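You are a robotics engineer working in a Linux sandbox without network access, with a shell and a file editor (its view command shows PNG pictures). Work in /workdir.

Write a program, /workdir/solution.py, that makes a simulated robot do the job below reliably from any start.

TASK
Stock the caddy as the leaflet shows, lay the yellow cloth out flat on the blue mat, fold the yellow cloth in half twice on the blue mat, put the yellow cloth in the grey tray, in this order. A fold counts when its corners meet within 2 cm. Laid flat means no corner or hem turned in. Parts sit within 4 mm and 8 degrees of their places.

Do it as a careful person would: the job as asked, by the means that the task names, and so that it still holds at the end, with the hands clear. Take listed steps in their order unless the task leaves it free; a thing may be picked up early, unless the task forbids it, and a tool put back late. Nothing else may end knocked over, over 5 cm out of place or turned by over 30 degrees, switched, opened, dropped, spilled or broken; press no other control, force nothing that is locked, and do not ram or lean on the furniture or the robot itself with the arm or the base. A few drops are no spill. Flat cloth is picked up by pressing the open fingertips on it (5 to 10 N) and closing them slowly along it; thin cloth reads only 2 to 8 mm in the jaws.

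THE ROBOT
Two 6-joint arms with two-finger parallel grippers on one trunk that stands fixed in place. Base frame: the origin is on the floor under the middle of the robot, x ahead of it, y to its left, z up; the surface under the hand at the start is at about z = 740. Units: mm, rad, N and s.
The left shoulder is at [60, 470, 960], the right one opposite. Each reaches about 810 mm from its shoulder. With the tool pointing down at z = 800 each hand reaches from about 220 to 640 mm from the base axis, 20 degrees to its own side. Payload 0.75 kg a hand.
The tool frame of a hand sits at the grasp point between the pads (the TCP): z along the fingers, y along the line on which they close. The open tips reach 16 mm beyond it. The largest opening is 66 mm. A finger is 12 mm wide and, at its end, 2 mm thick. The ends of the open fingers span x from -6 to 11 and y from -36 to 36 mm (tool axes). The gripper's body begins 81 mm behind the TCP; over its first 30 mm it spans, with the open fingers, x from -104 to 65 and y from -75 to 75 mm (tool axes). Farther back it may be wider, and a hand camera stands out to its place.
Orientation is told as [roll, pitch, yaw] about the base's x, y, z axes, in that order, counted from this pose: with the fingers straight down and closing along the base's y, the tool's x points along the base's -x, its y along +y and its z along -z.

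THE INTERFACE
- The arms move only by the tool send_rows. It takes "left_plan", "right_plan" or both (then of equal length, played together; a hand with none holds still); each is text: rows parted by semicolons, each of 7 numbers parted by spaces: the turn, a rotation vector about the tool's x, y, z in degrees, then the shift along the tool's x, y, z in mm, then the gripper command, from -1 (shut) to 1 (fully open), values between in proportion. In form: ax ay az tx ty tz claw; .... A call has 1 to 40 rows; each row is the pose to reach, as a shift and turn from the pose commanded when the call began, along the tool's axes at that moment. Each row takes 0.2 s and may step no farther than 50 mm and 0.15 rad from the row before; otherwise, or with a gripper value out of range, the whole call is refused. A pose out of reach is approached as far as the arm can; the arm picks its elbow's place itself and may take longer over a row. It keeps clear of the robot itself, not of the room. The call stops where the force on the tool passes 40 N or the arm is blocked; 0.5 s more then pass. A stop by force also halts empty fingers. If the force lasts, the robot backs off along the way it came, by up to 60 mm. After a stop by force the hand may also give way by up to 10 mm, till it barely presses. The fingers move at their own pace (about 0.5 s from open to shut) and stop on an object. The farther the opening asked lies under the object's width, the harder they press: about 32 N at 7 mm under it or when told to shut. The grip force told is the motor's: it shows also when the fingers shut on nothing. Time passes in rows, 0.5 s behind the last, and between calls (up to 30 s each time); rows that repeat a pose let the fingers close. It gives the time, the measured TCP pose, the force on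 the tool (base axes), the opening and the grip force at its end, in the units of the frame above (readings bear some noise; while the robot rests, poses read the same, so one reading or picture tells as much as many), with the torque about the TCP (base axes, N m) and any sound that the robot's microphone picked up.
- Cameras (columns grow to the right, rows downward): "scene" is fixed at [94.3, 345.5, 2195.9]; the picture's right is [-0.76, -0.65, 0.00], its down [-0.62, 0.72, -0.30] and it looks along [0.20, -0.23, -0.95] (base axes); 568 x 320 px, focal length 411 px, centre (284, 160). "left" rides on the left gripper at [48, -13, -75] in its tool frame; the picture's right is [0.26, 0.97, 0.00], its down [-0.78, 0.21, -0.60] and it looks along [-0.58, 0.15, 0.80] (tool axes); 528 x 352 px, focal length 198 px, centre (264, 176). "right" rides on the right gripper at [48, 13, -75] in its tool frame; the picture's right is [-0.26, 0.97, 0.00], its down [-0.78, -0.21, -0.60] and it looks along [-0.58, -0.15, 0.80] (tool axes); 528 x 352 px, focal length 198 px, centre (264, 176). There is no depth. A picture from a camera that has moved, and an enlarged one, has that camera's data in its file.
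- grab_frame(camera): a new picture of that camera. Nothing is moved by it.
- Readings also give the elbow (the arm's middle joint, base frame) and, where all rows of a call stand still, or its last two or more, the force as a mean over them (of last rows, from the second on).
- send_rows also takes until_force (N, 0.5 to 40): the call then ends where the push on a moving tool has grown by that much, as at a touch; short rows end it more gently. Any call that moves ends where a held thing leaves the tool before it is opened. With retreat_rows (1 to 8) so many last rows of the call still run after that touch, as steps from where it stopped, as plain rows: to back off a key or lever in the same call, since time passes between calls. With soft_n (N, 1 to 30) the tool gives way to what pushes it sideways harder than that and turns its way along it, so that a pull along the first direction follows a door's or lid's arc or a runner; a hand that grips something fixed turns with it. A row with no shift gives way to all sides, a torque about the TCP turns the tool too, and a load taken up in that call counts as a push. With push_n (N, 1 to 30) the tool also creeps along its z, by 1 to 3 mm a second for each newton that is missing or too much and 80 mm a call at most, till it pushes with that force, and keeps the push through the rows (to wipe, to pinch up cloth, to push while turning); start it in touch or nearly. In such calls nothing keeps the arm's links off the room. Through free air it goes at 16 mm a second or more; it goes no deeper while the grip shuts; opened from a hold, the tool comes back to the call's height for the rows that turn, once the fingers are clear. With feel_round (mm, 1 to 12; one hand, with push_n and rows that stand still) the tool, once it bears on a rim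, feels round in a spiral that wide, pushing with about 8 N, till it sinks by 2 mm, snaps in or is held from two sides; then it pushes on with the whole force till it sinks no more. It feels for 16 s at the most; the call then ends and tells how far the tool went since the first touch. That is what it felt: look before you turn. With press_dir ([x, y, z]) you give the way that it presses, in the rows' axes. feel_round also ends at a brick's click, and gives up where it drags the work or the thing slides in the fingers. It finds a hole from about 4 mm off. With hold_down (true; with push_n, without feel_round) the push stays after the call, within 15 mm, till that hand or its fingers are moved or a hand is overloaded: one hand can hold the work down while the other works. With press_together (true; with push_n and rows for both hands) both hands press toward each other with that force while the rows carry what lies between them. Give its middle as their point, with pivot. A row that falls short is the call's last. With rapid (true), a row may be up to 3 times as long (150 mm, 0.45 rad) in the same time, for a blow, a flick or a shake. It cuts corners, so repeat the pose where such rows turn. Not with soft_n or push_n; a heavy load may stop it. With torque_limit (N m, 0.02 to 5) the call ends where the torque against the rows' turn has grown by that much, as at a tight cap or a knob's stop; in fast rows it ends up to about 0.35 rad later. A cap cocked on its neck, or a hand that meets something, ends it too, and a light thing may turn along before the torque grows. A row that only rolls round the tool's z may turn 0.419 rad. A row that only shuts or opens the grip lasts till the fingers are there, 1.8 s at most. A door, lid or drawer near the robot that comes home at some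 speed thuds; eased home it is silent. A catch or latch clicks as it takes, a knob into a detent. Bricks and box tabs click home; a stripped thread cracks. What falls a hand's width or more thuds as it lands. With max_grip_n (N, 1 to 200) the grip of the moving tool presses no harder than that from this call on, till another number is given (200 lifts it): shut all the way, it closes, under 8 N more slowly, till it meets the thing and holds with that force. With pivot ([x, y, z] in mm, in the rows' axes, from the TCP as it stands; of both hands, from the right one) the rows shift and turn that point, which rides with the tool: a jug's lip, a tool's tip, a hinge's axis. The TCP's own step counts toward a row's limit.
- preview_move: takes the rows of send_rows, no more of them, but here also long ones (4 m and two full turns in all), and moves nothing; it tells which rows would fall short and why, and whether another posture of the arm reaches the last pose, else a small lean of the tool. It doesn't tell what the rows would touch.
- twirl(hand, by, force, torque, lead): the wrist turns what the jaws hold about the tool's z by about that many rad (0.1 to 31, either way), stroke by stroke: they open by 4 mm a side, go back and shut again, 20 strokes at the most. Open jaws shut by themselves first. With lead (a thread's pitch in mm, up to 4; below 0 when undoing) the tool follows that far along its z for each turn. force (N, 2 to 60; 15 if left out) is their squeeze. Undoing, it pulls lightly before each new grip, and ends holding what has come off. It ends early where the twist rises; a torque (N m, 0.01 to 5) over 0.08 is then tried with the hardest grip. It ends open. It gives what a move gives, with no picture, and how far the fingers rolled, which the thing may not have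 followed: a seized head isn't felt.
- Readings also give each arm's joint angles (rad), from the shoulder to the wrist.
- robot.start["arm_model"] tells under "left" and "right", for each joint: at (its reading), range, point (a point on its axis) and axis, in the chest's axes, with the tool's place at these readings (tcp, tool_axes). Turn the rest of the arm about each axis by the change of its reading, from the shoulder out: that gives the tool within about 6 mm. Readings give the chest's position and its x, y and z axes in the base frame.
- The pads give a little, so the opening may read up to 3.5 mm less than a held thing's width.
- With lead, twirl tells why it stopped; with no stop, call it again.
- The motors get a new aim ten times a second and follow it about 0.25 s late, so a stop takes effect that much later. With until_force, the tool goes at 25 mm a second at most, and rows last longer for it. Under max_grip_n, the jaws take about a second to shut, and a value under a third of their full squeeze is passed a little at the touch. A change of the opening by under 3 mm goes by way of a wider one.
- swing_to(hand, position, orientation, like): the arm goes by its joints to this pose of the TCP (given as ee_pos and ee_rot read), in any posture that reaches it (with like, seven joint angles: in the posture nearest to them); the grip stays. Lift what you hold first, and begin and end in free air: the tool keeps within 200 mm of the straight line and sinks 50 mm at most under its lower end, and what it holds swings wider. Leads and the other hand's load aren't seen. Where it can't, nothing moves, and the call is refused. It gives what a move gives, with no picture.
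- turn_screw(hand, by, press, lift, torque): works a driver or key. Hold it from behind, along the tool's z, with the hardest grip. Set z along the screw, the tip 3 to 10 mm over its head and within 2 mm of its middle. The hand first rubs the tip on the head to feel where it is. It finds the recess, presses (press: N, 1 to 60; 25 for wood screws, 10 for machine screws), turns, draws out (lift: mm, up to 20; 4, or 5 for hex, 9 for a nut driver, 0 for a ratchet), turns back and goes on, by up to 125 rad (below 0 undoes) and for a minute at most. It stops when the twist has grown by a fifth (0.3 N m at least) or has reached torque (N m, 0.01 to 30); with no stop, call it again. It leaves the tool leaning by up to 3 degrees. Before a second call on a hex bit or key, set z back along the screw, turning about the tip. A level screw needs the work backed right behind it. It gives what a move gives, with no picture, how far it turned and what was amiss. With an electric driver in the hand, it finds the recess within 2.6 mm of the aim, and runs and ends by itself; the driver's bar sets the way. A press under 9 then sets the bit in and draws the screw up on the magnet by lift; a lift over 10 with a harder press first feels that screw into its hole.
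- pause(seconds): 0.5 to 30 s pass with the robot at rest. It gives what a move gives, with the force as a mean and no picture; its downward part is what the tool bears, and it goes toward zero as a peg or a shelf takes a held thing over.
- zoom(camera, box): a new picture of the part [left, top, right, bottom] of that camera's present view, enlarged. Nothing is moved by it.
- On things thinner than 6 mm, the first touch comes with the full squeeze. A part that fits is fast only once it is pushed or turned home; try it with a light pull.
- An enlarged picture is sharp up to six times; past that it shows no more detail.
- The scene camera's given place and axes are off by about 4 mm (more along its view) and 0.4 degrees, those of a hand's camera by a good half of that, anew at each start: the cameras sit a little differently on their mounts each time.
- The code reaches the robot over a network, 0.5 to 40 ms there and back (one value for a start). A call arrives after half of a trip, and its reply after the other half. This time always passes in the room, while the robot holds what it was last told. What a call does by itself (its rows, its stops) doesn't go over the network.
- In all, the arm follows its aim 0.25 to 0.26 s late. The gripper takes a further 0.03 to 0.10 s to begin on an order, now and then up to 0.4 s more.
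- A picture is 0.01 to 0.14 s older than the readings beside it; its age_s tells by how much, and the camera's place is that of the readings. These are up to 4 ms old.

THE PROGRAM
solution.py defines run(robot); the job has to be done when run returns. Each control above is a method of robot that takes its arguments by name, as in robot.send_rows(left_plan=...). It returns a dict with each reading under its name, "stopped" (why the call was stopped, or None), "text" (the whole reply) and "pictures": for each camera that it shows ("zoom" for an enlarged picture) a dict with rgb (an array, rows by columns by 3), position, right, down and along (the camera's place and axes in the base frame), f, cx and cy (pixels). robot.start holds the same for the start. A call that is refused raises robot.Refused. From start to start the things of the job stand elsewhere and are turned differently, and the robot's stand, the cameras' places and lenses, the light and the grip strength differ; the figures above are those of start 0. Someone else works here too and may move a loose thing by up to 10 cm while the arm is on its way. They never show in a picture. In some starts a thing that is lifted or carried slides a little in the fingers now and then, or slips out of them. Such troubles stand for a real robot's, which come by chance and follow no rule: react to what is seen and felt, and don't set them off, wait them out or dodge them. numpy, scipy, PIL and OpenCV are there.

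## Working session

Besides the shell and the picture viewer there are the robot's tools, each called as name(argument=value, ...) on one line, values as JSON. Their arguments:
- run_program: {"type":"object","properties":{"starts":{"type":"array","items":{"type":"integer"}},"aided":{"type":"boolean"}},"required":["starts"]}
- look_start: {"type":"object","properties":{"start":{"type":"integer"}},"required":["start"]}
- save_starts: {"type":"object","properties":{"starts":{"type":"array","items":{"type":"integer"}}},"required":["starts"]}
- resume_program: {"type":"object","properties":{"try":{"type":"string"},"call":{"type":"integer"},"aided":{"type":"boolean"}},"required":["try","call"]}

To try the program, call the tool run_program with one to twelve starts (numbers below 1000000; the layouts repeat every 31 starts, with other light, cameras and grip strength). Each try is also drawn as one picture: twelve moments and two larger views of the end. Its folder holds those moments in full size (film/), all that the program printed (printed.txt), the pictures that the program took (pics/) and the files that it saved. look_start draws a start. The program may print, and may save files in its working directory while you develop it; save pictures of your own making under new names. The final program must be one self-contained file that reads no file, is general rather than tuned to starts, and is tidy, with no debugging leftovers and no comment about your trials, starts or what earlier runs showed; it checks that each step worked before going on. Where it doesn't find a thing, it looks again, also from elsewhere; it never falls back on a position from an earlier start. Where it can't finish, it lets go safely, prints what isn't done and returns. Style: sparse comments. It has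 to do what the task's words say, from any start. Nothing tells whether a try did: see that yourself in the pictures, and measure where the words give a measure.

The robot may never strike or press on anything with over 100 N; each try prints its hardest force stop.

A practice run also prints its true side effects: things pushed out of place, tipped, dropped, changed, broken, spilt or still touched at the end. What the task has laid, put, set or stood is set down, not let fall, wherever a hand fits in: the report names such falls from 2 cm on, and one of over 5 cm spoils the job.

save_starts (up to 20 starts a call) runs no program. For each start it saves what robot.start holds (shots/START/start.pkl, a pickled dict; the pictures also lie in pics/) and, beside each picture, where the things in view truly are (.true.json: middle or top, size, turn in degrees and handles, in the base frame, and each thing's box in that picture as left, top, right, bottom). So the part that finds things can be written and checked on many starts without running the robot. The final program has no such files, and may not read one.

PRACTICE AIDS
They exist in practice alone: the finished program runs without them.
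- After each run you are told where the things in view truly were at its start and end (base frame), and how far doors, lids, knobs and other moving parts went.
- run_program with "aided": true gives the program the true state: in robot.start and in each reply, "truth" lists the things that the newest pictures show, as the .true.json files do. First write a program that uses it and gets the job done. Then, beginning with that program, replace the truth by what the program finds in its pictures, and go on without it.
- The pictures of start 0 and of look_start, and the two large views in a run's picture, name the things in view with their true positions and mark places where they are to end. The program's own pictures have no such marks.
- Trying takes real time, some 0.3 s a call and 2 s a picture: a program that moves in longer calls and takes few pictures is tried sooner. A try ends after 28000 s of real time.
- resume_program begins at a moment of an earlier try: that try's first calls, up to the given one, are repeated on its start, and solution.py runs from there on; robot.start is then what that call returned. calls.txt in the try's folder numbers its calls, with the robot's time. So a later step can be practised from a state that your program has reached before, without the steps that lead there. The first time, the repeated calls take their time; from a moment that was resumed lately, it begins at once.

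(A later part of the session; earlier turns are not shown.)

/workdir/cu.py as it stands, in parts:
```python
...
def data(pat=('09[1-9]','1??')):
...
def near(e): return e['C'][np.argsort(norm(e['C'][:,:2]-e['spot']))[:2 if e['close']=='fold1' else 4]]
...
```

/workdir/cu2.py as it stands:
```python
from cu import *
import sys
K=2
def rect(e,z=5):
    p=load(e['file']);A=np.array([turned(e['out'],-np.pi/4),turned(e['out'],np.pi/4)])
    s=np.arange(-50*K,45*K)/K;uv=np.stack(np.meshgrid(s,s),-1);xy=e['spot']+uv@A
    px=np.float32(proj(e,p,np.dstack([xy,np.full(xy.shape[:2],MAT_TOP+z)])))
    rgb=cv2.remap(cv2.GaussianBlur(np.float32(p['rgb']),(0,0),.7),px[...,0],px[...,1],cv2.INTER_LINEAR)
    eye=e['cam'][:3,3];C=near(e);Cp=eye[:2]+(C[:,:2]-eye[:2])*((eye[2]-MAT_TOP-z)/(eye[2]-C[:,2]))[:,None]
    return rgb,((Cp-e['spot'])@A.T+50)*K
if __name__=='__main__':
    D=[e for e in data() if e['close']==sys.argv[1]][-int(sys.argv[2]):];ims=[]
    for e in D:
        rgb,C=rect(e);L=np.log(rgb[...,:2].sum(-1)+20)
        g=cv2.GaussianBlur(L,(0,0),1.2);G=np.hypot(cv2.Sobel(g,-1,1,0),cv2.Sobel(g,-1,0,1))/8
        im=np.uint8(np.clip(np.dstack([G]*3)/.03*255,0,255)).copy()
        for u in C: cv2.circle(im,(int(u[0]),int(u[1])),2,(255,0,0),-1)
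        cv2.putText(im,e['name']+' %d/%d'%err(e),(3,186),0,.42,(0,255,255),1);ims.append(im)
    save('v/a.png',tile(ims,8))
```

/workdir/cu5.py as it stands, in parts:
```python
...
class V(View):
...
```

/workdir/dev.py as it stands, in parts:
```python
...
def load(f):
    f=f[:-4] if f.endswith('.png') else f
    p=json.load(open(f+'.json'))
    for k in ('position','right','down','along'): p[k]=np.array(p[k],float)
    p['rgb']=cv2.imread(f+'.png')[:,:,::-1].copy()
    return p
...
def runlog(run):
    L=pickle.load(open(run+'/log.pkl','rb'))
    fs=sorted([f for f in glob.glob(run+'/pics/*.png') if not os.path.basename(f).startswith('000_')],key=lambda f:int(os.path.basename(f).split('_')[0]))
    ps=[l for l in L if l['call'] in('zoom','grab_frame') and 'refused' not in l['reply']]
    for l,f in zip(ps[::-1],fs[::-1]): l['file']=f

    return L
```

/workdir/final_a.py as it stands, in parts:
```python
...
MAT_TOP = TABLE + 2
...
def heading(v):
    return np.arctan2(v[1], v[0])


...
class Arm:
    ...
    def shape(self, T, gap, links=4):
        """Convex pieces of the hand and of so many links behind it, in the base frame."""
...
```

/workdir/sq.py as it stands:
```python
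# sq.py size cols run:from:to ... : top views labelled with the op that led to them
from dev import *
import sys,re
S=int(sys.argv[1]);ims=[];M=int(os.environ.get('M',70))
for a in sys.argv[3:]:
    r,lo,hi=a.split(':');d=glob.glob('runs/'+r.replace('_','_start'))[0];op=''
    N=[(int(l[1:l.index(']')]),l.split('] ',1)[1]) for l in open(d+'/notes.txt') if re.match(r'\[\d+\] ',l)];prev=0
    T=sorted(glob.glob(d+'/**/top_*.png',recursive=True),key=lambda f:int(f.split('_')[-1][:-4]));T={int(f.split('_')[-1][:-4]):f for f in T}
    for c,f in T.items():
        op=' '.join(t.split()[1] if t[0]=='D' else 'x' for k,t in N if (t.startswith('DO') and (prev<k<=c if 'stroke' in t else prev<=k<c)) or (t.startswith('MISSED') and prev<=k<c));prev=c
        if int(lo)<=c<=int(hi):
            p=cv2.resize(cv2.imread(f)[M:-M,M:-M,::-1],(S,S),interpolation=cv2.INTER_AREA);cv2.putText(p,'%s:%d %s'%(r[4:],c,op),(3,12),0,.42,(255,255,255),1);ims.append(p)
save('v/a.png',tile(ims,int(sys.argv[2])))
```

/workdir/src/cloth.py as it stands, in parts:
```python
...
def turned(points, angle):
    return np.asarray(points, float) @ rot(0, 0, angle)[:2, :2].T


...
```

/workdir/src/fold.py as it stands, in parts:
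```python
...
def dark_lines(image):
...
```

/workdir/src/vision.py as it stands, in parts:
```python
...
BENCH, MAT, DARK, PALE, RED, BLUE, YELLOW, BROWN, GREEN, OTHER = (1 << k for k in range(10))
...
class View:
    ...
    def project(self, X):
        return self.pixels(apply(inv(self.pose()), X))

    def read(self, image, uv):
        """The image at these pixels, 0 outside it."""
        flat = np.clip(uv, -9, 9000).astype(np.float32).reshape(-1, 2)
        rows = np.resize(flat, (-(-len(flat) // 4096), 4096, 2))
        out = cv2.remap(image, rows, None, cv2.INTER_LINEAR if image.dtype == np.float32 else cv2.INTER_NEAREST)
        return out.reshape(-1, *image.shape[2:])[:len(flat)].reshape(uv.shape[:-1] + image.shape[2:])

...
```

```bash
cd /workdir && for k in 229 230 232 235 249 251; do echo == $k; grep -A1 "CUT" runs/113_start$k/notes.txt | grep -v "^--" | tr '\n' ' ' | sed 's/\[\([0-9]*\)\] CUT/\n\1/g' | sed 's/hand out of reach, approached as far as the arm can//; s/the commanded pose is now.*//' | cut -c1-120; echo; done; python3 - <<'E'
from dev import *
for r,cs in (('233',[290,292,294,297,298,835,837,839]),('230',range(495,503)),('251',range(395,403)),('229',range(714,722))):
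  L=runlog('runs/113_start'+r)
  for c in cs:
    e=L[c-1]; r=e['reply']
    try: print(c,np.round(r['left_ee_pos']),np.round(r['left_joint angles'],1),np.round(r['right_ee_pos']),np.round(r['right_joint angles'],1),str(r.get('stopped'))[:30])
    except Exception as x: pass
E
```

```text
== 229

372 ] left : row 19 (row 19: joint 2 at its end (1 is at the shoulder); short by 4.0 mm and 0.035 rad) 
549 stopped in row 3 (right hand): the held thing left the tool; 
718 stopped in row 4 (left hand): the force on the tool passed its limit at 42 N (the readings are from after the stop);
729 ] left : row 15 (row 15: the arm would meet the other arm; short by 38.0 mm and 0.07 rad) 
730 ] left : row 1 (row 1: the arm would meet the other arm; short by 27.0 mm and 0.035 rad) 
731 ] left : row 1 (row 1: the arm would meet the other arm; short by 24.0 mm and 0.035 rad) 
732 ] left : row 1 (row 1: the arm would meet the other arm; short by 12.0 mm and 0.035 rad) 
733 ] left : row 6 (row 6: the arm would meet the other arm; short by 7.0 mm and 0.0 rad) 
734 ] left : row 1 (row 1: the arm would meet the other arm; short by 19.0 mm and 0.07 rad) 

== 230

410  right : row 13 (row 13: joint 2 at its end (1 is at the shoulder); short by 11.0 mm and 0.052 rad) 
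487  right : row 21 (row 21: the arm would meet the other arm; short by 11.0 mm and 0.07 rad) 
489  right : row 4 (row 4: the arm would meet the other arm; short by 7.0 mm and 0.035 rad) 
491  right : row 1 (row 1: the arm would meet the other arm; short by 13.0 mm and 0.052 rad) 
492  right : row 1 (row 1: the arm would meet the other arm; short by 11.0 mm and 0.035 rad) 
493  right : row 2 (row 2: the arm would meet the other arm; short by 9.0 mm and 0.017 rad) 
494  right : row 1 (row 1: the arm would meet the other arm; short by 10.0 mm and 0.017 rad) 
499 stopped in row 4 (right hand): the force on the tool passed its limit at 40 N (the readings are from after the stop)

== 232

7 ] left : row 13 (row 13: joint 5 at its end (1 is at the shoulder); short by 7.0 mm and 0.052 rad) 
8 ] left : row 1 (row 1: joint 5 at its end (1 is at the shoulder); short by 11.0 mm and 0.017 rad) 
9 ] left : row 2 (row 2: joint 5 at its end (1 is at the shoulder); short by 18.0 mm and 0.07 rad) 
414 stopped in row 2 (left hand): the held thing left the tool; 
558  right : row 9 (row 9: joint 2 at its end (1 is at the shoulder); short by 8.0 mm and 0.052 rad) 

== 235

640 stopped in row 4 (left hand): the force on the tool passed its limit at 40 N (the readings are from after the stop);
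641  right : row 8 (row 8: the arm would meet the other arm; short by 6.0 mm and 0.0 rad) 
642  right : row 2 (row 2: the arm would meet the other arm; short by 3.0 mm and 0.0 rad) 
643  right : row 1 (row 1: the arm would meet the other arm; short by 22.0 mm and 0.017 rad) 
644  right : row 1 (row 1: the arm would meet the other arm; short by 14.0 mm and 0.017 rad) 
670 stopped in row 13 (right hand): the force on the tool passed its limit at 40 N (the readings are from after the stop
671 stopped in row 4 (right hand): the force on the tool passed its limit at 40 N (the readings are from after the stop)
686 stopped in row 3 (left hand): the force on the tool passed its limit at 40 N (the readings are from after the stop);
687  right : row 3 (row 3: the arm would meet the other arm; short by 17.0 mm and 0.0 rad) 
689  right : row 1 (row 1: the arm would meet the other arm; short by 28.0 mm and 0.035 rad) 
690  right : row 1 (row 1: the arm would meet the other arm; short by 5.0 mm and 0.0 rad) 
705 stopped in row 4 (left hand): the force on the tool passed its limit at 40 N (the readings are from after the stop);
720 stopped in row 3 (left hand): the force on the tool passed its limit at 40 N (the readings are from after the stop);
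736 stopped in row 10 (right hand): the force on the tool passed its limit at 40 N (the readings are from after the stop

== 249

430 stopped in row 4 (left hand): the force on the tool passed its limit at 40 N (the readings are from after the stop);

== 251

7 ] left : row 13 (row 13: joint 5 at its end (1 is at the shoulder); short by 7.0 mm and 0.035 rad) 
8 ] left : row 2 (row 2: joint 5 at its end (1 is at the shoulder); short by 13.0 mm and 0.0 rad) 
375  right : row 8 (row 8: joint 2 at its end (1 is at the shoulder); short by 8.0 mm and 0.035 rad) 
387  right : row 22 (row 22: the arm would meet the other arm; short by 8.0 mm and 0.035 rad) 
389  right : row 3 (row 3: the arm would meet the other arm; short by 21.0 mm and 0.07 rad) 
391  right : row 1 (row 1: the arm would meet the other arm; short by 13.0 mm and 0.035 rad) 
392  right : row 1 (row 1: the arm would meet the other arm; short by 9.0 mm and 0.017 rad) 
393  right : row 2 (row 2: the arm would meet the other arm; short by 12.0 mm and 0.017 rad) 
394  right : row 1 (row 1: the arm would meet the other arm; short by 12.0 mm and 0.017 rad) 
399 stopped in row 4 (right hand): the force on the tool passed its limit at 40 N (the readings are from after the stop)

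290 [460. 470. 990.] [ 0.   0.2  0.   1.6 -0.1  1.4 -0. ] [561.  -4. 860.] [ 0.8  1.   0.   0.6 -0.   1.  -2.2] None
292 [322.   6. 859.] [ 1.1  0.7  0.   1.1 -0.   1.3  0.2] [561.  -4. 860.] [ 0.8  1.   0.   0.6 -0.   1.  -2.2] None
294 [320.   6. 839.] [ 1.1  0.8  0.   1.1 -0.1  1.2  1.1] [455. -52. 777.] [ 0.7  0.8  0.   1.3  0.4  0.7 -2.2] stopped in row 12 (right hand)
297 [319.  -3. 824.] [ 1.1  0.8  0.   1.2 -0.1  1.2  2.6] [442. -66. 813.] [ 0.7  0.7  0.   1.4  0.4  0.7 -2.2] None
298 [319.  -3. 824.] [ 1.1  0.8  0.   1.2 -0.1  1.2  2.6] [307. -98. 819.] [ 0.8  0.4  0.   2.1  1.1  0.4 -1.8] None
835 [460. 471. 990.] [ 0.   0.2  0.   1.6 -0.   1.4 -0. ] [559.  -2. 860.] [ 0.8  1.   0.   0.7 -0.   0.9 -2.2] None
837 [325.  12. 861.] [ 1.1  0.7  0.   1.1 -0.1  1.3  0.2] [559.  -2. 859.] [ 0.8  1.   0.   0.7 -0.   0.9 -2.2] None
839 [320.   9. 839.] [ 1.1  0.7  0.   1.2 -0.1  1.2  1.2] [450. -54. 776.] [ 0.7  0.8  0.   1.3  0.4  0.7 -2.1] stopped in row 13 (right hand)
495 [446.  22. 867.] [ 0.8  0.9  0.   0.7  0.1  1.4 -1.6] [324. -56. 858.] [ 1.   0.6  0.   1.4 -0.1  1.2  2.4] None
496 [445.  21. 868.] [ 0.8  0.9  0.   0.7  0.1  1.4 -1.6] [324. -57. 860.] [ 1.   0.6  0.   1.4 -0.   1.2  2.4] None
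497 [445.  21. 869.] [ 0.8  0.9  0.   0.7  0.1  1.4 -1.6] [324. -58. 861.] [ 1.   0.6  0.   1.4 -0.   1.2  2.4] None
498 [446.  19. 879.] [ 0.8  0.9  0.   0.7  0.1  1.4 -1.6] [321. -63. 874.] [ 1.   0.6  0.   1.3 -0.   1.3  2.4] None
499 [440.  33. 868.] [ 0.8  0.9  0.   0.8  0.1  1.4 -1.5] [315. -83. 852.] [ 1.   0.6  0.   1.4 -0.   1.2  2.3] stopped in row 4 (right hand):
500 [425.  49. 905.] [ 0.8  0.7  0.   1.   0.1  1.3 -1.5] [316. -82. 852.] [ 1.   0.6  0.   1.4 -0.   1.2  2.3] None
501 [466. 470. 992.] [-0.   0.2  0.   1.6  0.1  1.4 -0. ] [316. -82. 853.] [ 1.   0.6  0.   1.4 -0.   1.2  2.3] None
502 [466. 470. 993.] [-0.   0.2  0.   1.6  0.1  1.4 -0. ] [ 306. -100.  891.] [ 1.   0.5  0.   1.5 -0.   1.3  2.3] None
395 [463.  67. 864.] [ 0.8  0.9  0.   0.8  0.   1.4 -1.6] [342. -18. 850.] [ 1.   0.7  0.   1.2 -0.   1.2  2.4] None
396 [463.  66. 864.] [ 0.8  0.9  0.   0.8  0.   1.4 -1.6] [341. -16. 856.] [ 1.   0.7  0.   1.1 -0.   1.3  2.3] None
397 [462.  66. 864.] [ 0.8  0.9  0.   0.8  0.   1.4 -1.6] [341. -16. 856.] [ 1.   0.7  0.   1.1 -0.   1.3  2.3] None
398 [463.  62. 876.] [ 0.8  0.9  0.   0.8  0.   1.4 -1.6] [337. -22. 872.] [ 1.   0.7  0.   1.1 -0.   1.4  2.3] None
399 [458.  73. 866.] [ 0.8  0.8  0.   0.9  0.   1.4 -1.6] [329. -45. 839.] [ 1.   0.7  0.   1.2 -0.   1.3  2.3] stopped in row 4 (right hand):
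400 [443.  87. 902.] [ 0.8  0.7  0.   1.   0.   1.4 -1.6] [329. -44. 840.] [ 1.   0.7  0.   1.2 -0.   1.3  2.3] None
401 [466. 471. 990.] [-0.   0.2  0.   1.6  0.   1.4 -0. ] [329. -44. 841.] [ 1.   0.7  0.   1.2 -0.   1.3  2.3] None
402 [467. 470. 990.] [-0.   0.2  0.   1.6  0.   1.4 -0. ] [319. -62. 879.] [ 1.   0.6  0.   1.3 -0.   1.3  2.3] None
714 [436. -20. 808.] [0.8 1.1 0.  0.7 0.3 1.2 2.4] [ 429. -137.  803.] [ 0.5  0.8  0.   1.3  0.6  1.3 -1.2] None
717 [465. -39. 836.] [0.7 1.1 0.  0.7 0.7 1.2 2.1] [ 451. -134.  779.] [ 0.5  1.   0.   1.   0.6  1.5 -1.1] None
718 [474. -38. 837.] [0.7 1.1 0.  0.6 0.7 1.2 2.1] [ 454. -137.  768.] [ 0.5  1.1  0.   0.9  0.6  1.5 -1. ] stopped in row 4 (left hand): 
719 [472. -38. 836.] [0.7 1.1 0.  0.6 0.7 1.2 2.1] [ 453. -133.  774.] [ 0.5  1.1  0.   0.9  0.7  1.5 -1. ] None
720 [471. -38. 896.] [0.7 1.  0.  0.6 0.6 1.2 2.1] [ 455. -133.  823.] [ 0.5  1.   0.   1.   0.6  1.6 -1. ] None
721 [463. -40. 764.] [ 0.9  1.2  0.   0.6 -0.1  1.   2.8] [ 439. -136.  761.] [ 0.6  0.7  0.   1.7  0.6  0.6 -1.4] None
```

```bash
cd /workdir; M=10 python3 sq.py 190 7 113_235:395:760; grep -n "=====\| gap " runs/113_start235/notes.txt | cut -c1-170
```

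```text
243:[235] ===== flatten 257.90
332:[355] ===== flat 3d [282. 281. 278. 276.] xy [282. 280. 278. 276.] diag [400. 389.] sides [278. 276. 273. 282.] ang [ 99. 108. 145.  99.] area 281.53
356:[377] ===== fold1 3d [280.  15. 275.  11.] xy [280.  15. 275.  10.] diag [288. 266.] sides [135. 281. 127. 280.] ang [112. 114. 111. 127.] area 200.43
360:[383] ===== turned 3d [279.  15. 275.  12.] xy [279.  15. 275.  11.] diag [289. 266.] sides [282. 131. 284. 131.] ang [102. 111. 121. 112.] area 199.29
361:[385] gap 11.66 [137.09 288.09]
362:[387] gap 18.20 [142.71 288.09]
386:[411] ===== fold2 3d [11.  6. 11. 14.] xy [ 3.  6.  9. 13.] diag [16. 13.] sides [138. 140. 139. 135.] ang [116. 103. 114. 114.] area 142.16
387:[413] gap 62.04 [143.62 145.83]
390:[419] ===== tidy 3d [12.  6. 11. 13.] xy [ 4.  6.  8. 13.] diag [16. 13.] sides [138. 139. 142. 134.] ang [121. 100. 113. 112.] area 142.60
391:[421] gap 15.26 [145.36 146.15]
401:[436] ===== tray 3d [12. 13. 18. 12.] xy [ 9. 11.  9. 12.] diag [21. 16.] sides [137. 132. 132. 149.] ang [135. 120. 113. 116.] area 145.40
403:[438] gap 44.53 [151.64 152.72]
406:[444] ===== tidy 3d [12. 13. 16. 12.] xy [ 9. 11.  9. 12.] diag [21. 15.] sides [143. 133. 134. 142.] ang [161. 120. 109. 114.] area 145.38
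407:[446] gap 39.00 [150.89 151.79]
408:[446] ===== flatten 777.30
```

View /workdir/v/a.png

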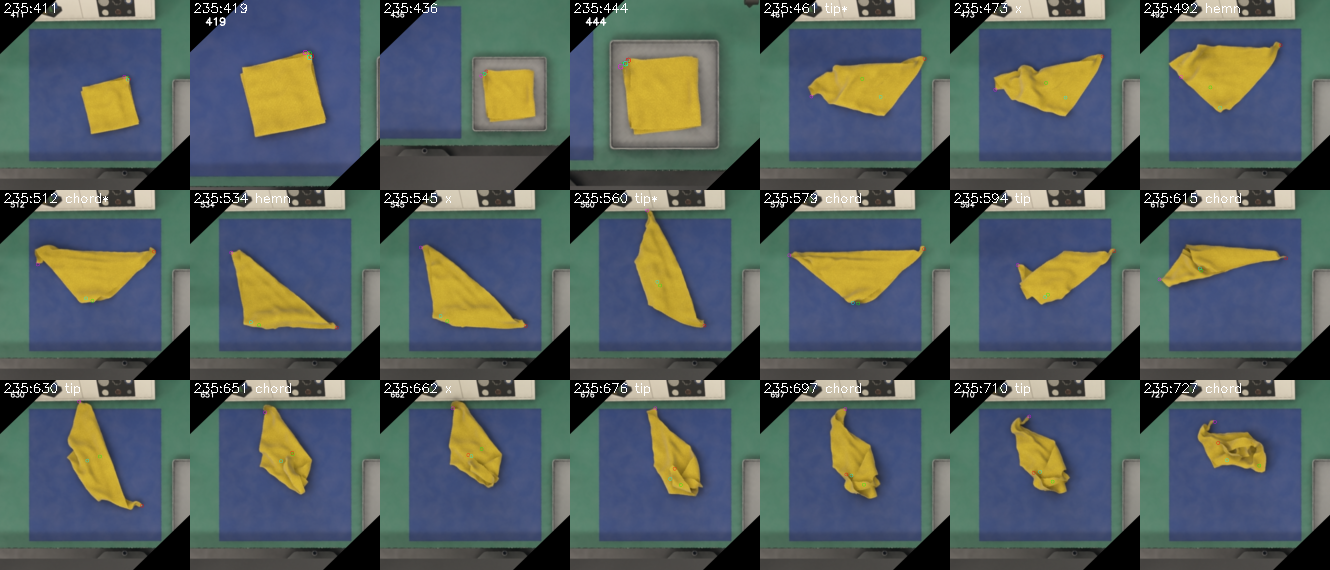

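```bash
cd /workdir && cat dev.py | sed -n 1,60p; python3 - <<'E'
from dev import *
import re,ast
n=0;near=[]
for d in sorted(glob.glob('runs/*')):
    k=int(d[5:8])
    if k<76 or not os.path.exists(d+'/notes.txt'): continue
    txt=open(d+'/notes.txt').read()
    if "] plan " not in txt: continue
    try: L=pickle.load(open(d+'/log.pkl','rb'))
    except: continue
    mat=None
    for e in L[:60]:
        for t in (e['reply'].get('truth') or []) if isinstance(e.get('reply'),dict) else []:
            if isinstance(t,dict) and 'mat' in t.get('name',''): mat=t
        if mat: break
    if not mat: continue
    m=np.array((mat.get('middle') or mat.get('top'))[:2])
    stops=[int(c) for c in re.findall(r'\[(\d+)\] CUT stopped[^\n]*force',txt)]
    for c,body in re.findall(r'\[(\d+)\] plan [\d.]+ (\[.*\])',txt):
        for g in ast.literal_eval(body):
            n+=1
            b=abs(np.array(g[1])-m).max()-195
            if abs(b)<22: near.append((d[5:].replace('start',''),int(c),g[0][0],int(b),g[4],any(0<s-int(c)<14 for s in stops)))
print(n,len(near),sum(x[-1] for x in near));print([x for x in near if x[-1]]);print(sorted(x[3] for x in near))
E
```

```text
import json,cv2,numpy as np,pickle,glob,os
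def load(f):
    f=f[:-4] if f.endswith('.png') else f
    p=json.load(open(f+'.json'))
    for k in ('position','right','down','along'): p[k]=np.array(p[k],float)
    p['rgb']=cv2.imread(f+'.png')[:,:,::-1].copy()
    return p
def proj(p,X):
    d=np.array(X,float)-p['position']
    z=d@p['along']
    return np.stack([d@p['right']/z*p['f']+p['cx'],d@p['down']/z*p['f']+p['cy']],-1)
def rect(p,c,z,half,res,yaw=0):
    a=np.arange(-half,half,res)
    U,V=np.meshgrid(a,-a)
    cs,sn=np.cos(yaw),np.sin(yaw)
    X=np.stack([c[0]+cs*U-sn*V,c[1]+sn*U+cs*V,np.full_like(U,z)],-1)
    uv=proj(p,X).astype(np.float32)-.5
    return cv2.remap(p['rgb'],uv[...,0],uv[...,1],cv2.INTER_CUBIC)
def save(f,rgb): cv2.imwrite(f,np.ascontiguousarray(rgb[:,:,::-1]) if rgb.ndim==3 else rgb)
def tile(ims,cols):
    ims=[i if i.ndim==3 else np.dstack([i]*3) for i in ims]
    h=max(i.shape[0] for i in ims);w=max(i.shape[1] for i in ims)
    M=np.zeros((-(-len(ims)//cols)*h,cols*w,3),np.uint8)
    for k,i in enumerate(ims): M[k//cols*h:k//cols*h+i.shape[0],k%cols*w:k%cols*w+i.shape[1]]=i
    return M
def truth(i):
    T={}
    for c in ['scene','left','right']:
        for t in json.load(open(f'/workdir/shots/{i}/pics/000_{c}.true.json'))['things']: T[t['name']]=t
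    return T
def runlog(run):
    L=pickle.load(open(run+'/log.pkl','rb'))
    fs=sorted([f for f in glob.glob(run+'/pics/*.png') if not os.path.basename(f).startswith('000_')],key=lambda f:int(os.path.basename(f).split('_')[0]))
    ps=[l for l in L if l['call'] in('zoom','grab_frame') and 'refused' not in l['reply']]
    for l,f in zip(ps[::-1],fs[::-1]): l['file']=f

    return L
2886 257 10
[('103_167', 354, 'r', -18, 38, True), ('103_168', 547, 'r', 15, 30, True), ('103_169', 444, 'r', -14, 30, True), ('103_173', 249, 'r', 9, 30, True), ('104_189', 213, 'r', 3, 30, True), ('111_200', 466, 'l', -9, 30, True), ('111_200', 544, 'l', -4, 30, True), ('113_235', 630, 'l', 4, 30, True), ('113_235', 676, 'l', -15, 30, True), ('113_249', 423, 'l', -16, 38, True)]
[-21, -21, -21, -21, -21, -21, -21, -21, -20, -20, -20, -20, -20, -20, -20, -20, -20, -20, -19, -19, -19, -19, -19, -19, -19, -19, -19, -19, -18, -18, -18, -18, -18, -18, -18, -18, -18, -18, -18, -18, -18, -17, -17, -17, -17, -17, -16, -16, -16, -16, -16, -16, -16, -15, -15, -15, -15, -15, -15, -15, -15, -15, -15, -15, -15, -15, -14, -14, -14, -14, -14, -14, -13, -13, -13, -13, -12, -12, -12, -12, -12, -12, -12, -12, -12, -12, -12, -12, -12, -12, -11, -11, -11, -11, -11, -10, -10, -10, -10, -10, -10, -10, -10, -10, -10, -10, -9, -9, -9, -9, -9, -9, -9, -8, -8, -8, -8, -8, -8, -8, -7, -7, -7, -7, -7, -7, -7, -7, -7, -7, -7, -7, -6, -6, -6, -6, -6, -6, -5, -5, -5, -5, -4, -4, -4, -4, -4, -4, -3, -3, -3, -3, -3, -3, -2, -2, -2, -2, -2, -2, -1, -1, -1, -1, 0, 0, 0, 0, 0, 0, 0, 0, 0, 1, 1, 1, 1, 2, 2, 2, 3, 3, 3, 3, 3, 3, 4, 4, 4, 4, 4, 4, 5, 5, 5, 6, 6, 6, 6, 6, 7, 7, 7, 7, 7, 7, 7, 7, 7, 8, 8, 8, 8, 9, 9, 9, 9, 10, 10, 10, 10, 10, 10, 11, 11, 11, 12, 12, 12, 13, 13, 13, 13, 13, 14, 14, 14, 15, 15, 15, 15, 15, 15, 16, 17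, 17, 18, 18, 18, 18, 18, 19, 20, 20, 21, 21, 21]
```

```bash
cd /workdir && for a in "111_start200 466 480" "111_start200 544 558" "103_start168 547 561" "103_start173 249 263" "104_start189 213 227" "090_start101 270 296" "113_start235 615 641"; do set -- $a; echo "== $1"; awk -F'[][]' -v a=$2 -v b=$3 '$2>=a && $2<=b' runs/$1/notes.txt | grep -E "plan|nipped|CUT|DO" | cut -c1-130; done; grep -m1 -o "blue mat[^;]*" runs/090_start101/*.txt | head -2
```

```text
== 111_start200
[466] plan 2.74 [('left', [468.0, 146.0], 0, 0, 30), ('right', [491.0, -205.0], 0, 0, 30)]
[473] CUT stopped in row 4 (left hand): the force on the tool passed its limit at 40 N (the readings are from after the stop); the
[474] nipped [1.8, 2.2] [[-0.0, 0.0, 6.0], [2.0, 0.0, -0.0]] [[1.0, -1.0, 1.0], [-0.0, 0.0, 0.0]]
[475] DO chord
== 111_start200
[544] plan 2.03 [('left', [485.0, 151.0], 0, 0, 30), ('right', [357.0, -55.0], -88, 5, 30)]
[551] CUT stopped in row 5 (left hand): the force on the tool passed its limit at 40 N (the readings are from after the stop); the
[552] nipped [1.4, 2.5] [[-0.0, 1.0, 6.0], [0.0, 2.0, 1.0]] [[2.0, -2.0, 3.0], [-1.0, -1.0, 1.0]]
[553] DO hemn
== 103_start168
[547] plan 3.41 [('left', [396.0, 163.0], 0, 11, 30), ('right', [523.0, -150.0], 0, 0, 30)]
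[554] CUT stopped in row 5 (left hand): the force on the tool passed its limit at 40 N (the readings are from after the stop); the
[555] nipped [1.8, 1.5] [[-1.0, 1.0, 2.0], [1.0, -1.0, 2.0]] [[1.0, -2.0, 2.0], [5.0, 3.0, 1.0]]
[556] DO chord
== 103_start173
[249] plan 1.76 [('left', [333.0, 39.0], 0, 0, 30), ('right', [526.0, -194.0], 0, 0, 30)]
[256] CUT stopped in row 3 (left hand): the force on the tool passed its limit at 40 N (the readings are from after the stop); the
[257] nipped [2.0, 1.7] [[-3.0, -0.0, 1.0], [4.0, 3.0, 6.0]] [[-0.0, -0.0, 1.0], [2.0, 1.0, 4.0]]
[258] DO chord
== 104_start189
[213] plan 0.29 [('left', [335.0, 68.0], 0, 0, 30), ('right', [526.0, -188.0], -88, 0, 30)]
[220] CUT stopped in row 4 (left hand): the force on the tool passed its limit at 40 N (the readings are from after the stop); the
[221] nipped [1.5, 2.1] [[-3.0, -1.0, 4.0], [-1.0, 5.0, 6.0]] [[2.0, -2.0, 2.0], [-5.0, -3.0, 5.0]]
[222] DO chord
== 090_start101
[270] nipped [8.8, 1.7] [[2.0, 2.0, 2.0], [1.0, -1.0, -0.0]] [[1.0, 1.0, 19.0], [7.0, 3.0, 17.0]]
[271] DO chord
[284] plan 5.92 [('left', [387.0, 68.0], 0, 5, 30), ('right', [539.0, -97.0], 17, 17, 30)]
[291] nipped [2.0, 2.0] [[2.0, 3.0, 3.0], [0.0, 3.0, 1.0]] [[-1.0, 2.0, 23.0], [3.0, 4.0, 16.0]]
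[292] DO hemn
[293] PUT DOWN [('left', 2.0)]
== 113_start235
[621] nipped [1.9] [[8.0, -2.0, 6.0]] [[-1.0, 0.0, 21.0]]
[622] DO tip
[630] plan 12.16 [('left', [624.0, 43.0], -8, 40, 30), ('right', [340.0, -114.0], 0, 0, 30)]
[638] nipped [1.6, 1.6] [[1.0, 1.0, 6.0], [4.0, -2.0, 1.0]] [[1.0, -2.0, 14.0], [-1.0, -2.0, 11.0]]
[639] DO chord
[640] CUT stopped in row 4 (left hand): the force on the tool passed its limit at 40 N (the readings are from after the stop); the
[640] PUT DOWN [('right', 1.6)]
[641] CUT 
runs/090_start101/notes.txt:blue mat [410.  62.] 0.00 0.75 690
```

```bash
cd /workdir && cat cc3.py; cat src/logger.py | sed -n 1,86p
```

```text
# cc3.py run:call,call.. : the worst corner at those calls
from dry import *
import sys
ims=[]
for a in sys.argv[1:]:
    run,cs=a.split(':');run=run.replace('_','_start');L=runlog('runs/'+run)
    for c in map(int,cs.split(',')):
            c0=c
            while L[c-1].get('args',{}).get('camera')!='scene': c-=1
            b,w=dry(run,c);v=w.look('scene');S=Shape([v],w.mat.xy,290);k=max(range(4),key=S.recess);mid=S.quad[k]+unit(S.middle-S.quad[k])*12
            st=np.arange(-42,42,1/2.2);X,Y=np.meshgrid(mid[0]-st,mid[1]-st,indexing='ij')
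            im=v.read(v.rgb,v.project(np.dstack([X,Y,0*X+MAT_TOP+2])));y=im[...,0]-im[...,2]>60;m=np.median(im[y],0);im[y]=m+(im[y]-m)*2.5
            im=np.clip(im,0,255).astype(np.uint8).copy()
            t=[t for t in L[c-1]['reply']['truth'] if t['name']=='yellow cloth'][0];m=[t for t in b.robot.start['truth'] if t['name']=='blue mat'][0]
            C=np.array(t['own_corners'])+at(w.mat.xy-m['top'][:2],0);j=norm(C[:,:2]-mid).argmin();p=(mid-C[j,:2]+42)*2.2
            cv2.circle(im,(int(p[1]),int(p[0])),3,(255,0,0),1)
            cv2.putText(im,'%d c%d z%d r%d %s'%(c0,j,C[j,2]-742,S.recess(k),t['lies_open']),(2,12),0,.42,(255,255,255),1);ims.append(im)
save('v/a.png',tile(ims,6))
import pickle as _pk, time as _tm, traceback as _tb
LOG = []
NOTES = []
def note(*a):
    NOTES.append('[%d] ' % len(LOG) + ' '.join(np.array2string(x, precision=2, suppress_small=True, max_line_width=200).replace('\n', '') if isinstance(x, np.ndarray) else '%.2f' % x if isinstance(x, float) else str(x) for x in a))
def keep(**k):
    if LOG: LOG[-1].setdefault('extra', {}).update(k)
class Logged:
    def __init__(s, r):
        s._r = r; s.start = r.start; s.Refused = r.Refused
    def __getattr__(s, n):
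        def f(**k):
            t = _tm.time()
            if LOG and LOG[-1]['reply'].get('time_s', 0) > PAR.get('tmax', 1e9) and n == 'zoom': raise TimeoutError
            try:
                a = getattr(s._r, n)(**k)
            except s.Refused as e:
                LOG.append(dict(call=n, args=k, reply={'refused': str(e)}, real=0)); raise
            LOG.append(dict(call=n, args=k, reply={x: y for x, y in a.items() if x != 'pictures'}, real=_tm.time() - t))
            return a
        return f
def logged(main):
    def run(robot):
        t = _tm.time()
        _pk.dump({k: v for k, v in robot.start.items() if k != 'pictures'}, open('start.pkl', 'wb'))
        try:
            main(Logged(robot))
        except Exception:
            note(_tb.format_exc()); print(_tb.format_exc().split('\n')[-2])
        note('real', _tm.time() - t, 'cpu', _tm.process_time())
        _pk.dump(LOG, open('log.pkl', 'wb')); open('notes.txt', 'w').write('\n'.join(NOTES) + '\n')
    return run
def snap(view, world, tag):
    im = np.clip(view.rgb, 0, 255).astype(np.uint8)
    im[view.classes == 0] = im[view.classes == 0] // 2 + np.uint8([70, 0, 70])
    for (x, y), g in zip(*world.debug): cv2.circle(im, (int(x * 16), int(y * 16)), 20, (0, 255, 0) if g else (255, 0, 0), -1, cv2.LINE_AA, 4)
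    SNAPS.append((len(LOG), tag, im))
    if len(SNAPS) > 300: SNAPS.pop(0)
SNAPS = []
SHOWN = []
def show(k, s, outline=False):
    im = np.clip(s.rgb, 0, 255).astype(np.uint8).copy()
    c = [t for t in LOG[-1]['reply'].get('truth', []) if t['name'] == 'yellow cloth']
    if c:
        C = np.array(c[0]['own_corners']); m = [t for r in [k.body.robot.start] + [l['reply'] for l in LOG[:12]] for t in r.get('truth', []) if t['name'] == 'blue mat']
        C[:, :2] += k.world.mat.xy - m[0]['top'][:2]; s.true = C
        if not outline: note('cloth', C.astype(int), c[0]['lies_open'], c[0]['top_z'], 'area', s.area ** .5, norm(C - np.roll(C, 1, 0)).astype(int))
        for j, p in enumerate(C): cv2.circle(im, tuple(int(v) for v in p[:2] - s.origin), 5, [(255, 0, 0), (0, 255, 0), (255, 0, 255), (0, 255, 255)][j], 1)
    if outline and s.found: cv2.polylines(im, [np.int32(s.points - s.origin)], True, (255, 255, 255))
    im = np.ascontiguousarray(im.transpose(1, 0, 2)[::-1, ::-1, ::-1])
    cv2.putText(im, str(len(LOG)), (40, 60), 0, .7, (255, 255, 255), 2)
    cv2.imwrite('top_%03d.png' % len(LOG), im)
def dump(w, name='world.pkl'):
    _pk.dump((w.x, w.P, [(t.base, t.stocked) for t in w.things], w.gains), open(name, 'wb'))
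def resumed(robot, run):
    import json
    d = '/workdir/runs/' + run; now = robot.start
    robot.start = _pk.load(open(d + '/start.pkl', 'rb'))
    robot.start['pictures'] = {c: dict(json.load(open(f'{d}/pics/000_{c}.json')), rgb=cv2.imread(f'{d}/pics/000_{c}.png')) for c in ('scene', 'left', 'right')}
    b = Body(robot); w = World(b)
    w.x[:], w.P, B, w.gains = _pk.load(open(d + '/world.pkl', 'rb'))
    for t, x in zip(w.things, B): t.base, t.stocked = x if isinstance(x, tuple) else (x, False)
    b.take(robot.pause(seconds=.5))
    for a in b.arms.values(): b.swing(a, a.tool)
    return b, w, 'left_ee_pos' in now
def closeup(w, a, r=55):
    w.zoom(a.side, tips(a.tool) + ring(8) * r)
    c = [t for t in LOG[-1]['reply'].get('truth', []) if t['name'] == 'yellow cloth']
    if c:
        m = [t for t in w.body.robot.start['truth'] if t['name'] == 'blue mat']
        C = np.array(c[0]['own_corners']) + at(w.mat.xy - m[0]['top'][:2], 0) - tips(a.tool)
        note('corner-tip', a.side, C[norm(C).argmin()].round())
def variant(first):
    import glob, os
    return sum(int(os.path.basename(d)[:3]) >= first for d in glob.glob('/workdir/runs/*') if os.path.exists(d + '/notes.txt'))
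def corners(w):
    c = [t for t in LOG[-1]['reply'].get('truth', []) if t['name'] == 'yellow cloth']
    m = [t for r in [w.body.robot.start] + [l['reply'] for l in LOG[:12]] for t in r.get('truth', []) if t['name'] == 'blue mat']
    return np.array(c[0]['own_corners']) + at(w.mat.xy - m[0]['top'][:2], 0) if c else np.zeros((4, 3))
def state(w,arms,tag): note(tag,'tips',[tips(a.tool).round().astype(int).tolist() for a in arms],'C',corners(w).round().astype(int).tolist())
PAR = {}
def vary(edge=False): PAR.update(mode='A' if edge else str(np.random.choice(list(PAR['modes']))), wing=int(np.random.choice([13, 21])))
def rep(w, s, tag):
    C = corners(w); D = C - np.roll(C, 1, 0)
    note('=====', tag, '3d', norm(D).round(), 'xy', norm(D[:, :2]).round(), 'diag', norm(C[:2] - C[2:]).round(), 'sides', s.sides.round(), 'ang', s.angles(14)[s.ends].round(), 'area', s.area ** .5)
def tell_flaw(f, s): note('flaw', s.rucks(), s.sides.round(), np.array([s.recess(k) for k in range(4)]).round(), 'over', f.world.mat.beyond(s.quad).max(), (s.middle - f.centre).round())
```

```bash
cd /workdir && ls *.py | tr '\n' ' '; grep -l "stagger" *.py | grep -v solution; cat dry.py
```

```text
an1.py an10.py an11.py an12.py an13.py an2.py an2b.py an3.py an3b.py an4.py an5.py an6.py an7.py an8.py an9.py cc.py cc2.py cc3.py ch2.py ch3.py ch4.py chain.py cl.py cl2.py cr.py ct.py cu.py cu2.py cu3.py cu4.py cu5.py cu6.py dev.py dg.py dry.py e.py ed.py f1.py f1d.py f1s.py fa.py far.py fd.py ff.py final_a.py fl.py g1.py hc.py hg.py hs.py hv.py kfit.py lib.py md.py md2.py mid.py mont.py mv.py nd.py nip.py pc.py pst.py pv.py q.py rg.py rg2.py rk.py rp.py rp2.py sk.py sl.py solution.py sq.py st.py strip.py t.py t2.py t3.py tk.py tops.py tp.py up.py cu5.py
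final_a.py
# dry run: a kinematic robot that shows stored pictures
from hv import *
class Dry:
    Refused=Exception
    def __init__(s,b): s.b=b;s.start=b.robot.start;s.t=0
    def send_rows(s,**k):
        r=dict(stopped=None,text='',time_s=s.t)
        for h,a in s.b.arms.items():
            T,g=a.read,a.gap
            if h+'_plan' in k:
                v=np.array(k[h+'_plan'].split(';')[-1].split(),float);q=a.joints(a.aim@pose(v[3:6],rot(np.radians(v[:3]))));T=a.forward(q-a.lead(q,a.way));g=max(2,(v[6]+1)*33)
            r.update({h+'_ee_pos':T[:3,3],h+'_ee_rot':Rotation.from_matrix(T[:3,:3]@DOWN).as_euler('xyz'),h+'_finger_gap':g,h+'_contact_force':[0,0,0]})
        return r
    def grab_frame(s,camera,box=None):
        if camera=='scene': p=s.pic
        else:
            a=s.b.arms[camera];C=a.read@a.mount;p=dict(s.start['pictures'][camera],position=C[:3,3],right=C[:3,0],down=C[:3,1],along=C[:3,2]);p['rgb']=0*p['rgb']
        return dict(pictures={camera:p,'zoom':p})
    zoom=grab_frame
import lib
def dry(run,call,base=None):
    b,w=world_of(base or run);L=runlog('runs/'+run);b.take([l['reply'] for l in L[:call] if 'left_ee_pos' in l['reply']][-1])
    for a in b.arms.values(): a.aim=a.read;a.goal=a.tool
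    b.robot=Dry(b);b.robot.pic=load(L[call-1]['file']);lib.show=lambda *a:0;lib.state=lambda *a:0
    return b,w
if __name__=='__main__':
    for run,call in (('031_start10',241),('031_start13',212),('031_start5',261),('031_start12',254)):
        b,w=dry(run,call);f=Folder(b,w);NOTES.clear()
        def stop(a): Folder.put_down(f,a);raise StopIteration
        f.put_down=stop
        try: f.flatten()
        except StopIteration: pass
        print('\n'.join(n for n in NOTES if 'press' not in n and 'shut' not in n and 'room [60, 60]' not in n and 'unmoved' not in n))
```

```bash
cd /workdir && cat cu5.py; echo; cat cu6.py; cat lib.py | head -30; cat hv.py | head -30
```

```text
from cu3 import data,err,near,sizes,proj,sheet
from lib import *
import sys
class V(View):
    def __init__(s,e):
        p=load(e['file']);s.f,s.centre=p['f'],np.array([p['cx'],p['cy']]);s.e=e
        s.rgb=cv2.GaussianBlur(np.float32(p['rgb']),(0,0),.7)*e['gain'];s.classes=colour_classes(s.rgb)
    def pose(s): return s.e['cam']
def m(e): return stagger(V(e),e.get('corner',e['spot']+22*e['out']),e['out'])
if __name__=='__main__':
  D=data(('10?',))
  for k in (3.3,):
    PAR['k']=k
    for tag in ('fold1','fold2','tray'):
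        print(k,tag,'|'.join('%d %d'%r for r in sorted((err(e)[0],min(m(e),999)) for e in D if e['close']==tag)))

from cu5 import *
ims=[]
for e in data(eval(sys.argv[1])):
    x=m(e);t=err(e)[0]
    if abs(x-t)>7 and min(x,t)<26 and max(x,t)>16 and t<200:
        plain,P=PAR['dbg'];v=V(e);s=np.arange(-88,24,.5);g=np.stack(np.meshgrid(s,s),-1);c=e.get('corner',e['spot']+22*e['out']);xy=c+turned(g,heading(e['out'])-np.pi/4)
        im=v.read(v.rgb,v.project(np.dstack([xy,np.full(xy.shape[:2],MAT_TOP+5)])));im[(im[...,0]>im[...,2]*1.5)&~plain]*=[.8,.7,1];im=np.uint8(np.clip(im,0,255)).copy()
        for u in (turned(near(e)[:,:2]-c,np.pi/4-heading(e['out']))+88)*2: cv2.circle(im,(int(u[0]),int(u[1])),2,(255,0,0),-1)
        for u in (P+88)*2: cv2.circle(im,(int(u[0]),int(u[1])),2,(0,255,255),-1)
        cv2.putText(im,e['name']+' %d %d'%(t,min(x,999)),(3,220),0,.42,(255,255,255),1);ims.append(im)
save('v/a.png',tile(ims[-21:],7))
from dev import *
for _f in ('core','vision','job','stock','cloth','fold','logger'):
    if os.path.exists(f'/workdir/src/{_f}.py'): exec(compile(open(f'/workdir/src/{_f}.py').read(),f'/workdir/src/{_f}.py','exec'))
np.set_printoptions(precision=2,suppress=True,linewidth=200)
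class Fake:
    Refused=Exception
    def __init__(s,start): s.start=start
PAL={0:(255,0,255),BENCH:(60,120,90),MAT:(60,70,150),DARK:(40,40,40),PALE:(220,220,220),RED:(255,0,0),BLUE:(0,160,255),YELLOW:(255,230,0),BROWN:(150,80,20),GREEN:(0,255,0),OTHER:(255,150,150)}
def paint(c):
    o=np.zeros(c.shape+(3,),np.uint8)
    for k,v in PAL.items(): o[c==k]=v
    return o
def u8(v): return np.clip(v.rgb,0,255).astype(np.uint8)
class Replay:
    """hands back a run's replies whatever is asked"""
    class Refused(Exception): pass
    def __init__(s,run):
        s.L=runlog(run);s.k=0
        if os.path.exists(run+'/start.pkl'):
            s.start=pickle.load(open(run+'/start.pkl','rb'))
            s.start['pictures']={c:load(f'{run}/pics/000_{c}') for c in('scene','left','right')}
        else: s.start=pickle.load(open(f"/workdir/shots/{run.split('start')[-1]}/start.pkl",'rb'))
    def __getattr__(s,n):
        def f(**k):
            if s.k>=len(s.L): raise StopIteration
            l=s.L[s.k];s.k+=1
            assert (l['call'] in('zoom','grab_frame'))==(n in('zoom','grab_frame')),(s.k,l['call'],n)
            a=dict(l['reply'])
            if 'refused' in a: raise s.Refused(a['refused'])
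            if 'file' in l: p=load(l['file']);a['pictures']={'zoom':p,l['args']['camera']:p}
from lib import *
import sys
def world_of(run):
    d='/workdir/runs/'+run
    st=pickle.load(open(d+'/start.pkl','rb'));st['pictures']={c:load(f'{d}/pics/000_{c}') for c in('scene','left','right')}
    b=Body(Fake(st));w=World(b)
    w.x[:],w.P,B,w.gains=pickle.load(open(d+'/world.pkl','rb'))
    for t,x in zip(w.things,B): t.base,t.stocked=x if isinstance(x,tuple) else (x,False)
    return b,w
def topview(b,w,l,mid,half,scale=2):
    v=View(w,l['args']['camera'],load(l['file']))
    st=np.arange(-half,half,1/scale);X,Y=np.meshgrid(mid[0]-st,mid[1]-st,indexing='ij')
    im=np.clip(v.read(v.rgb,v.project(np.dstack([X,Y,0*X+MAT_TOP+2]))),0,255).astype(np.uint8).copy()
    for g in range(-600,900,50):
        r=int((mid[0]+half-g)*scale);c=int((mid[1]+half-g)*scale)
        if 0<=r<len(im): im[r,::4]=255;cv2.putText(im,str(g),(0,r),0,.45,(255,255,255),1)
        if 0<=c<len(im): im[::4,c]=255;cv2.putText(im,str(g),(c,12),0,.45,(255,255,255),1)
    return im
if __name__=='__main__':
    b,w=world_of(sys.argv[1]);L=runlog(glob.glob('runs/'+sys.argv[2]+'*')[0]);mid=[float(v) for v in sys.argv[3].split(',')]
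    ims=[]
    for k in map(int,sys.argv[4:]):
        b.take([l['reply'] for l in L[:k] if 'left_ee_pos' in l['reply']][-1]);ims.append(topview(b,w,L[k-1],mid[:2],mid[2],220/mid[2]))
    save('v/a.png',tile(ims,4))
```

```bash
cd /workdir && python3 cu6.py "('112','113')"; cat cu3.py | head -24
```

```text
from cu2 import *
def disc(r): return cv2.getStructuringElement(cv2.MORPH_ELLIPSE,(2*r+1,2*r+1))
def largest(m):
    n,lab,st,_=cv2.connectedComponentsWithStats(np.uint8(m))
    return np.argwhere(lab==1+st[1:,4].argmax())[:,::-1] if n>1 else np.zeros((1,2))
def measure(e,thr=.03):
    rgb,C=rect(e);Y=colour_classes(rgb*e['gain'])==YELLOW
    g=cv2.GaussianBlur(np.log(rgb[...,:2].sum(-1)+20),(0,0),1.2);G=np.hypot(*np.gradient(g))
    t=max(.016,3.5*np.median(G[Y]))
    E=cv2.Canny(*[np.int16(x*1e4) for x in np.gradient(g)[::-1]],t*1e4*.8,t*1e4*2,L2gradient=True)>0
    top=largest(cv2.erode(np.uint8(Y&~E),disc(8)));whole=largest(cv2.morphologyEx(np.uint8(Y),cv2.MORPH_CLOSE,disc(4)))
    P=[top[top.sum(1).argmax()]+8]+[whole[(whole@d).argmax()] for d in ((1,.3),(1,1),(.3,1))]
    P=np.array(P,float)
    return norm(P[:,None]-P).max()/K,P,C,rgb,E
def sizes(e):
    p=e['points'];o=[]
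    for a in (-1,1):
        u=turned(e['out'],a*np.pi/4);v=turned(e['out'],-a*np.pi/4);x=p@u;y=p@v
        q=x[(y<y.max()-18)&(y>y.max()-45)];o.append(np.median(q[q>x.mean()])-np.median(q[q<x.mean()]))
    return np.array(o)
if __name__=='__main__':
  for tag in sys.argv[1:]:
    R=[]
    for e in data():
```

View /workdir/v/a.png

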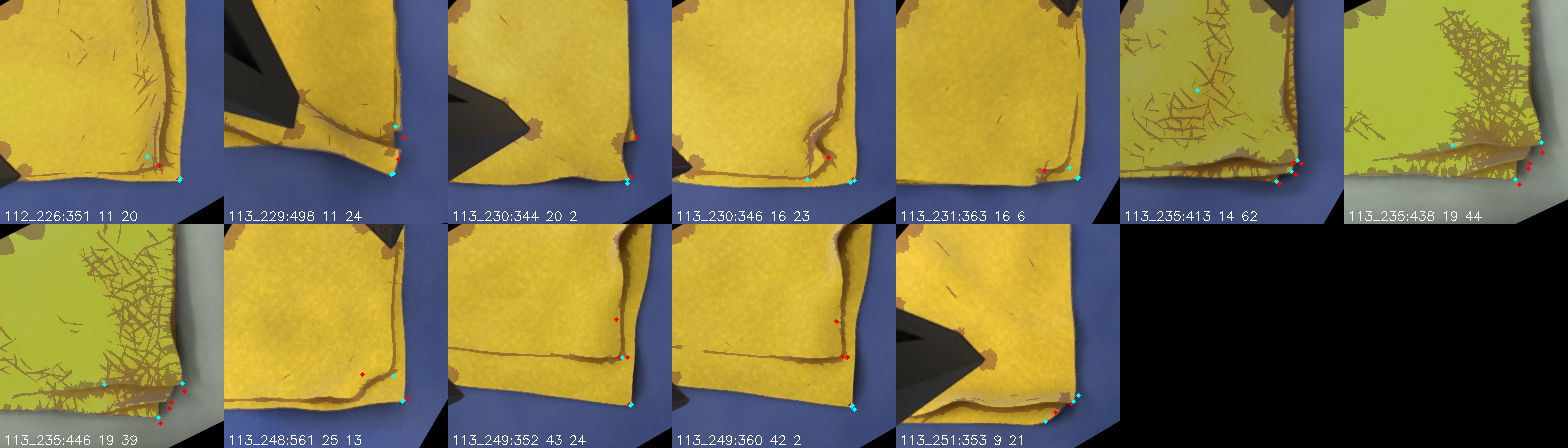

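```bash
cd /workdir && python3 - <<'E'
from cu5 import *
R=[]
for e in data(('111','112','113')):
    v=V(e);steps=np.arange(-88,24,.5);grid=np.stack(np.meshgrid(steps,steps),-1)
    xy=e.get('corner',e['spot']+22*e['out'])+turned(grid,heading(e['out'])-np.pi/4)
    uv=v.project(np.dstack([xy,np.full(xy.shape[:2],MAT_TOP+5)]))
    cloth=v.read(v.classes,uv)==YELLOW
    l=dark_lines(np.log(v.read(v.rgb,uv)[...,:2].sum(-1)+20))
    if cloth.sum()>100: R.append((round(float(np.percentile(l[cloth],30)),3),e['name']))
R.sort();print(R[:14]);print(np.percentile([r[0] for r in R],[10,25,50,75,90,100]))
E
```

```text
[(0.014, '113_235:387'), (0.019, '113_235:438'), (0.03, '113_235:446'), (0.036, '113_235:413'), (0.036, '113_235:421'), (0.061, '113_235:385'), (0.098, '112_226:380'), (0.103, '112_226:351'), (0.105, '113_236:366'), (0.107, '113_233:838'), (0.11, '113_233:325'), (0.116, '113_230:456'), (0.119, '113_230:344'), (0.119, '113_230:484')]
[0.12 0.14 0.16 0.17 0.18 0.18]
```

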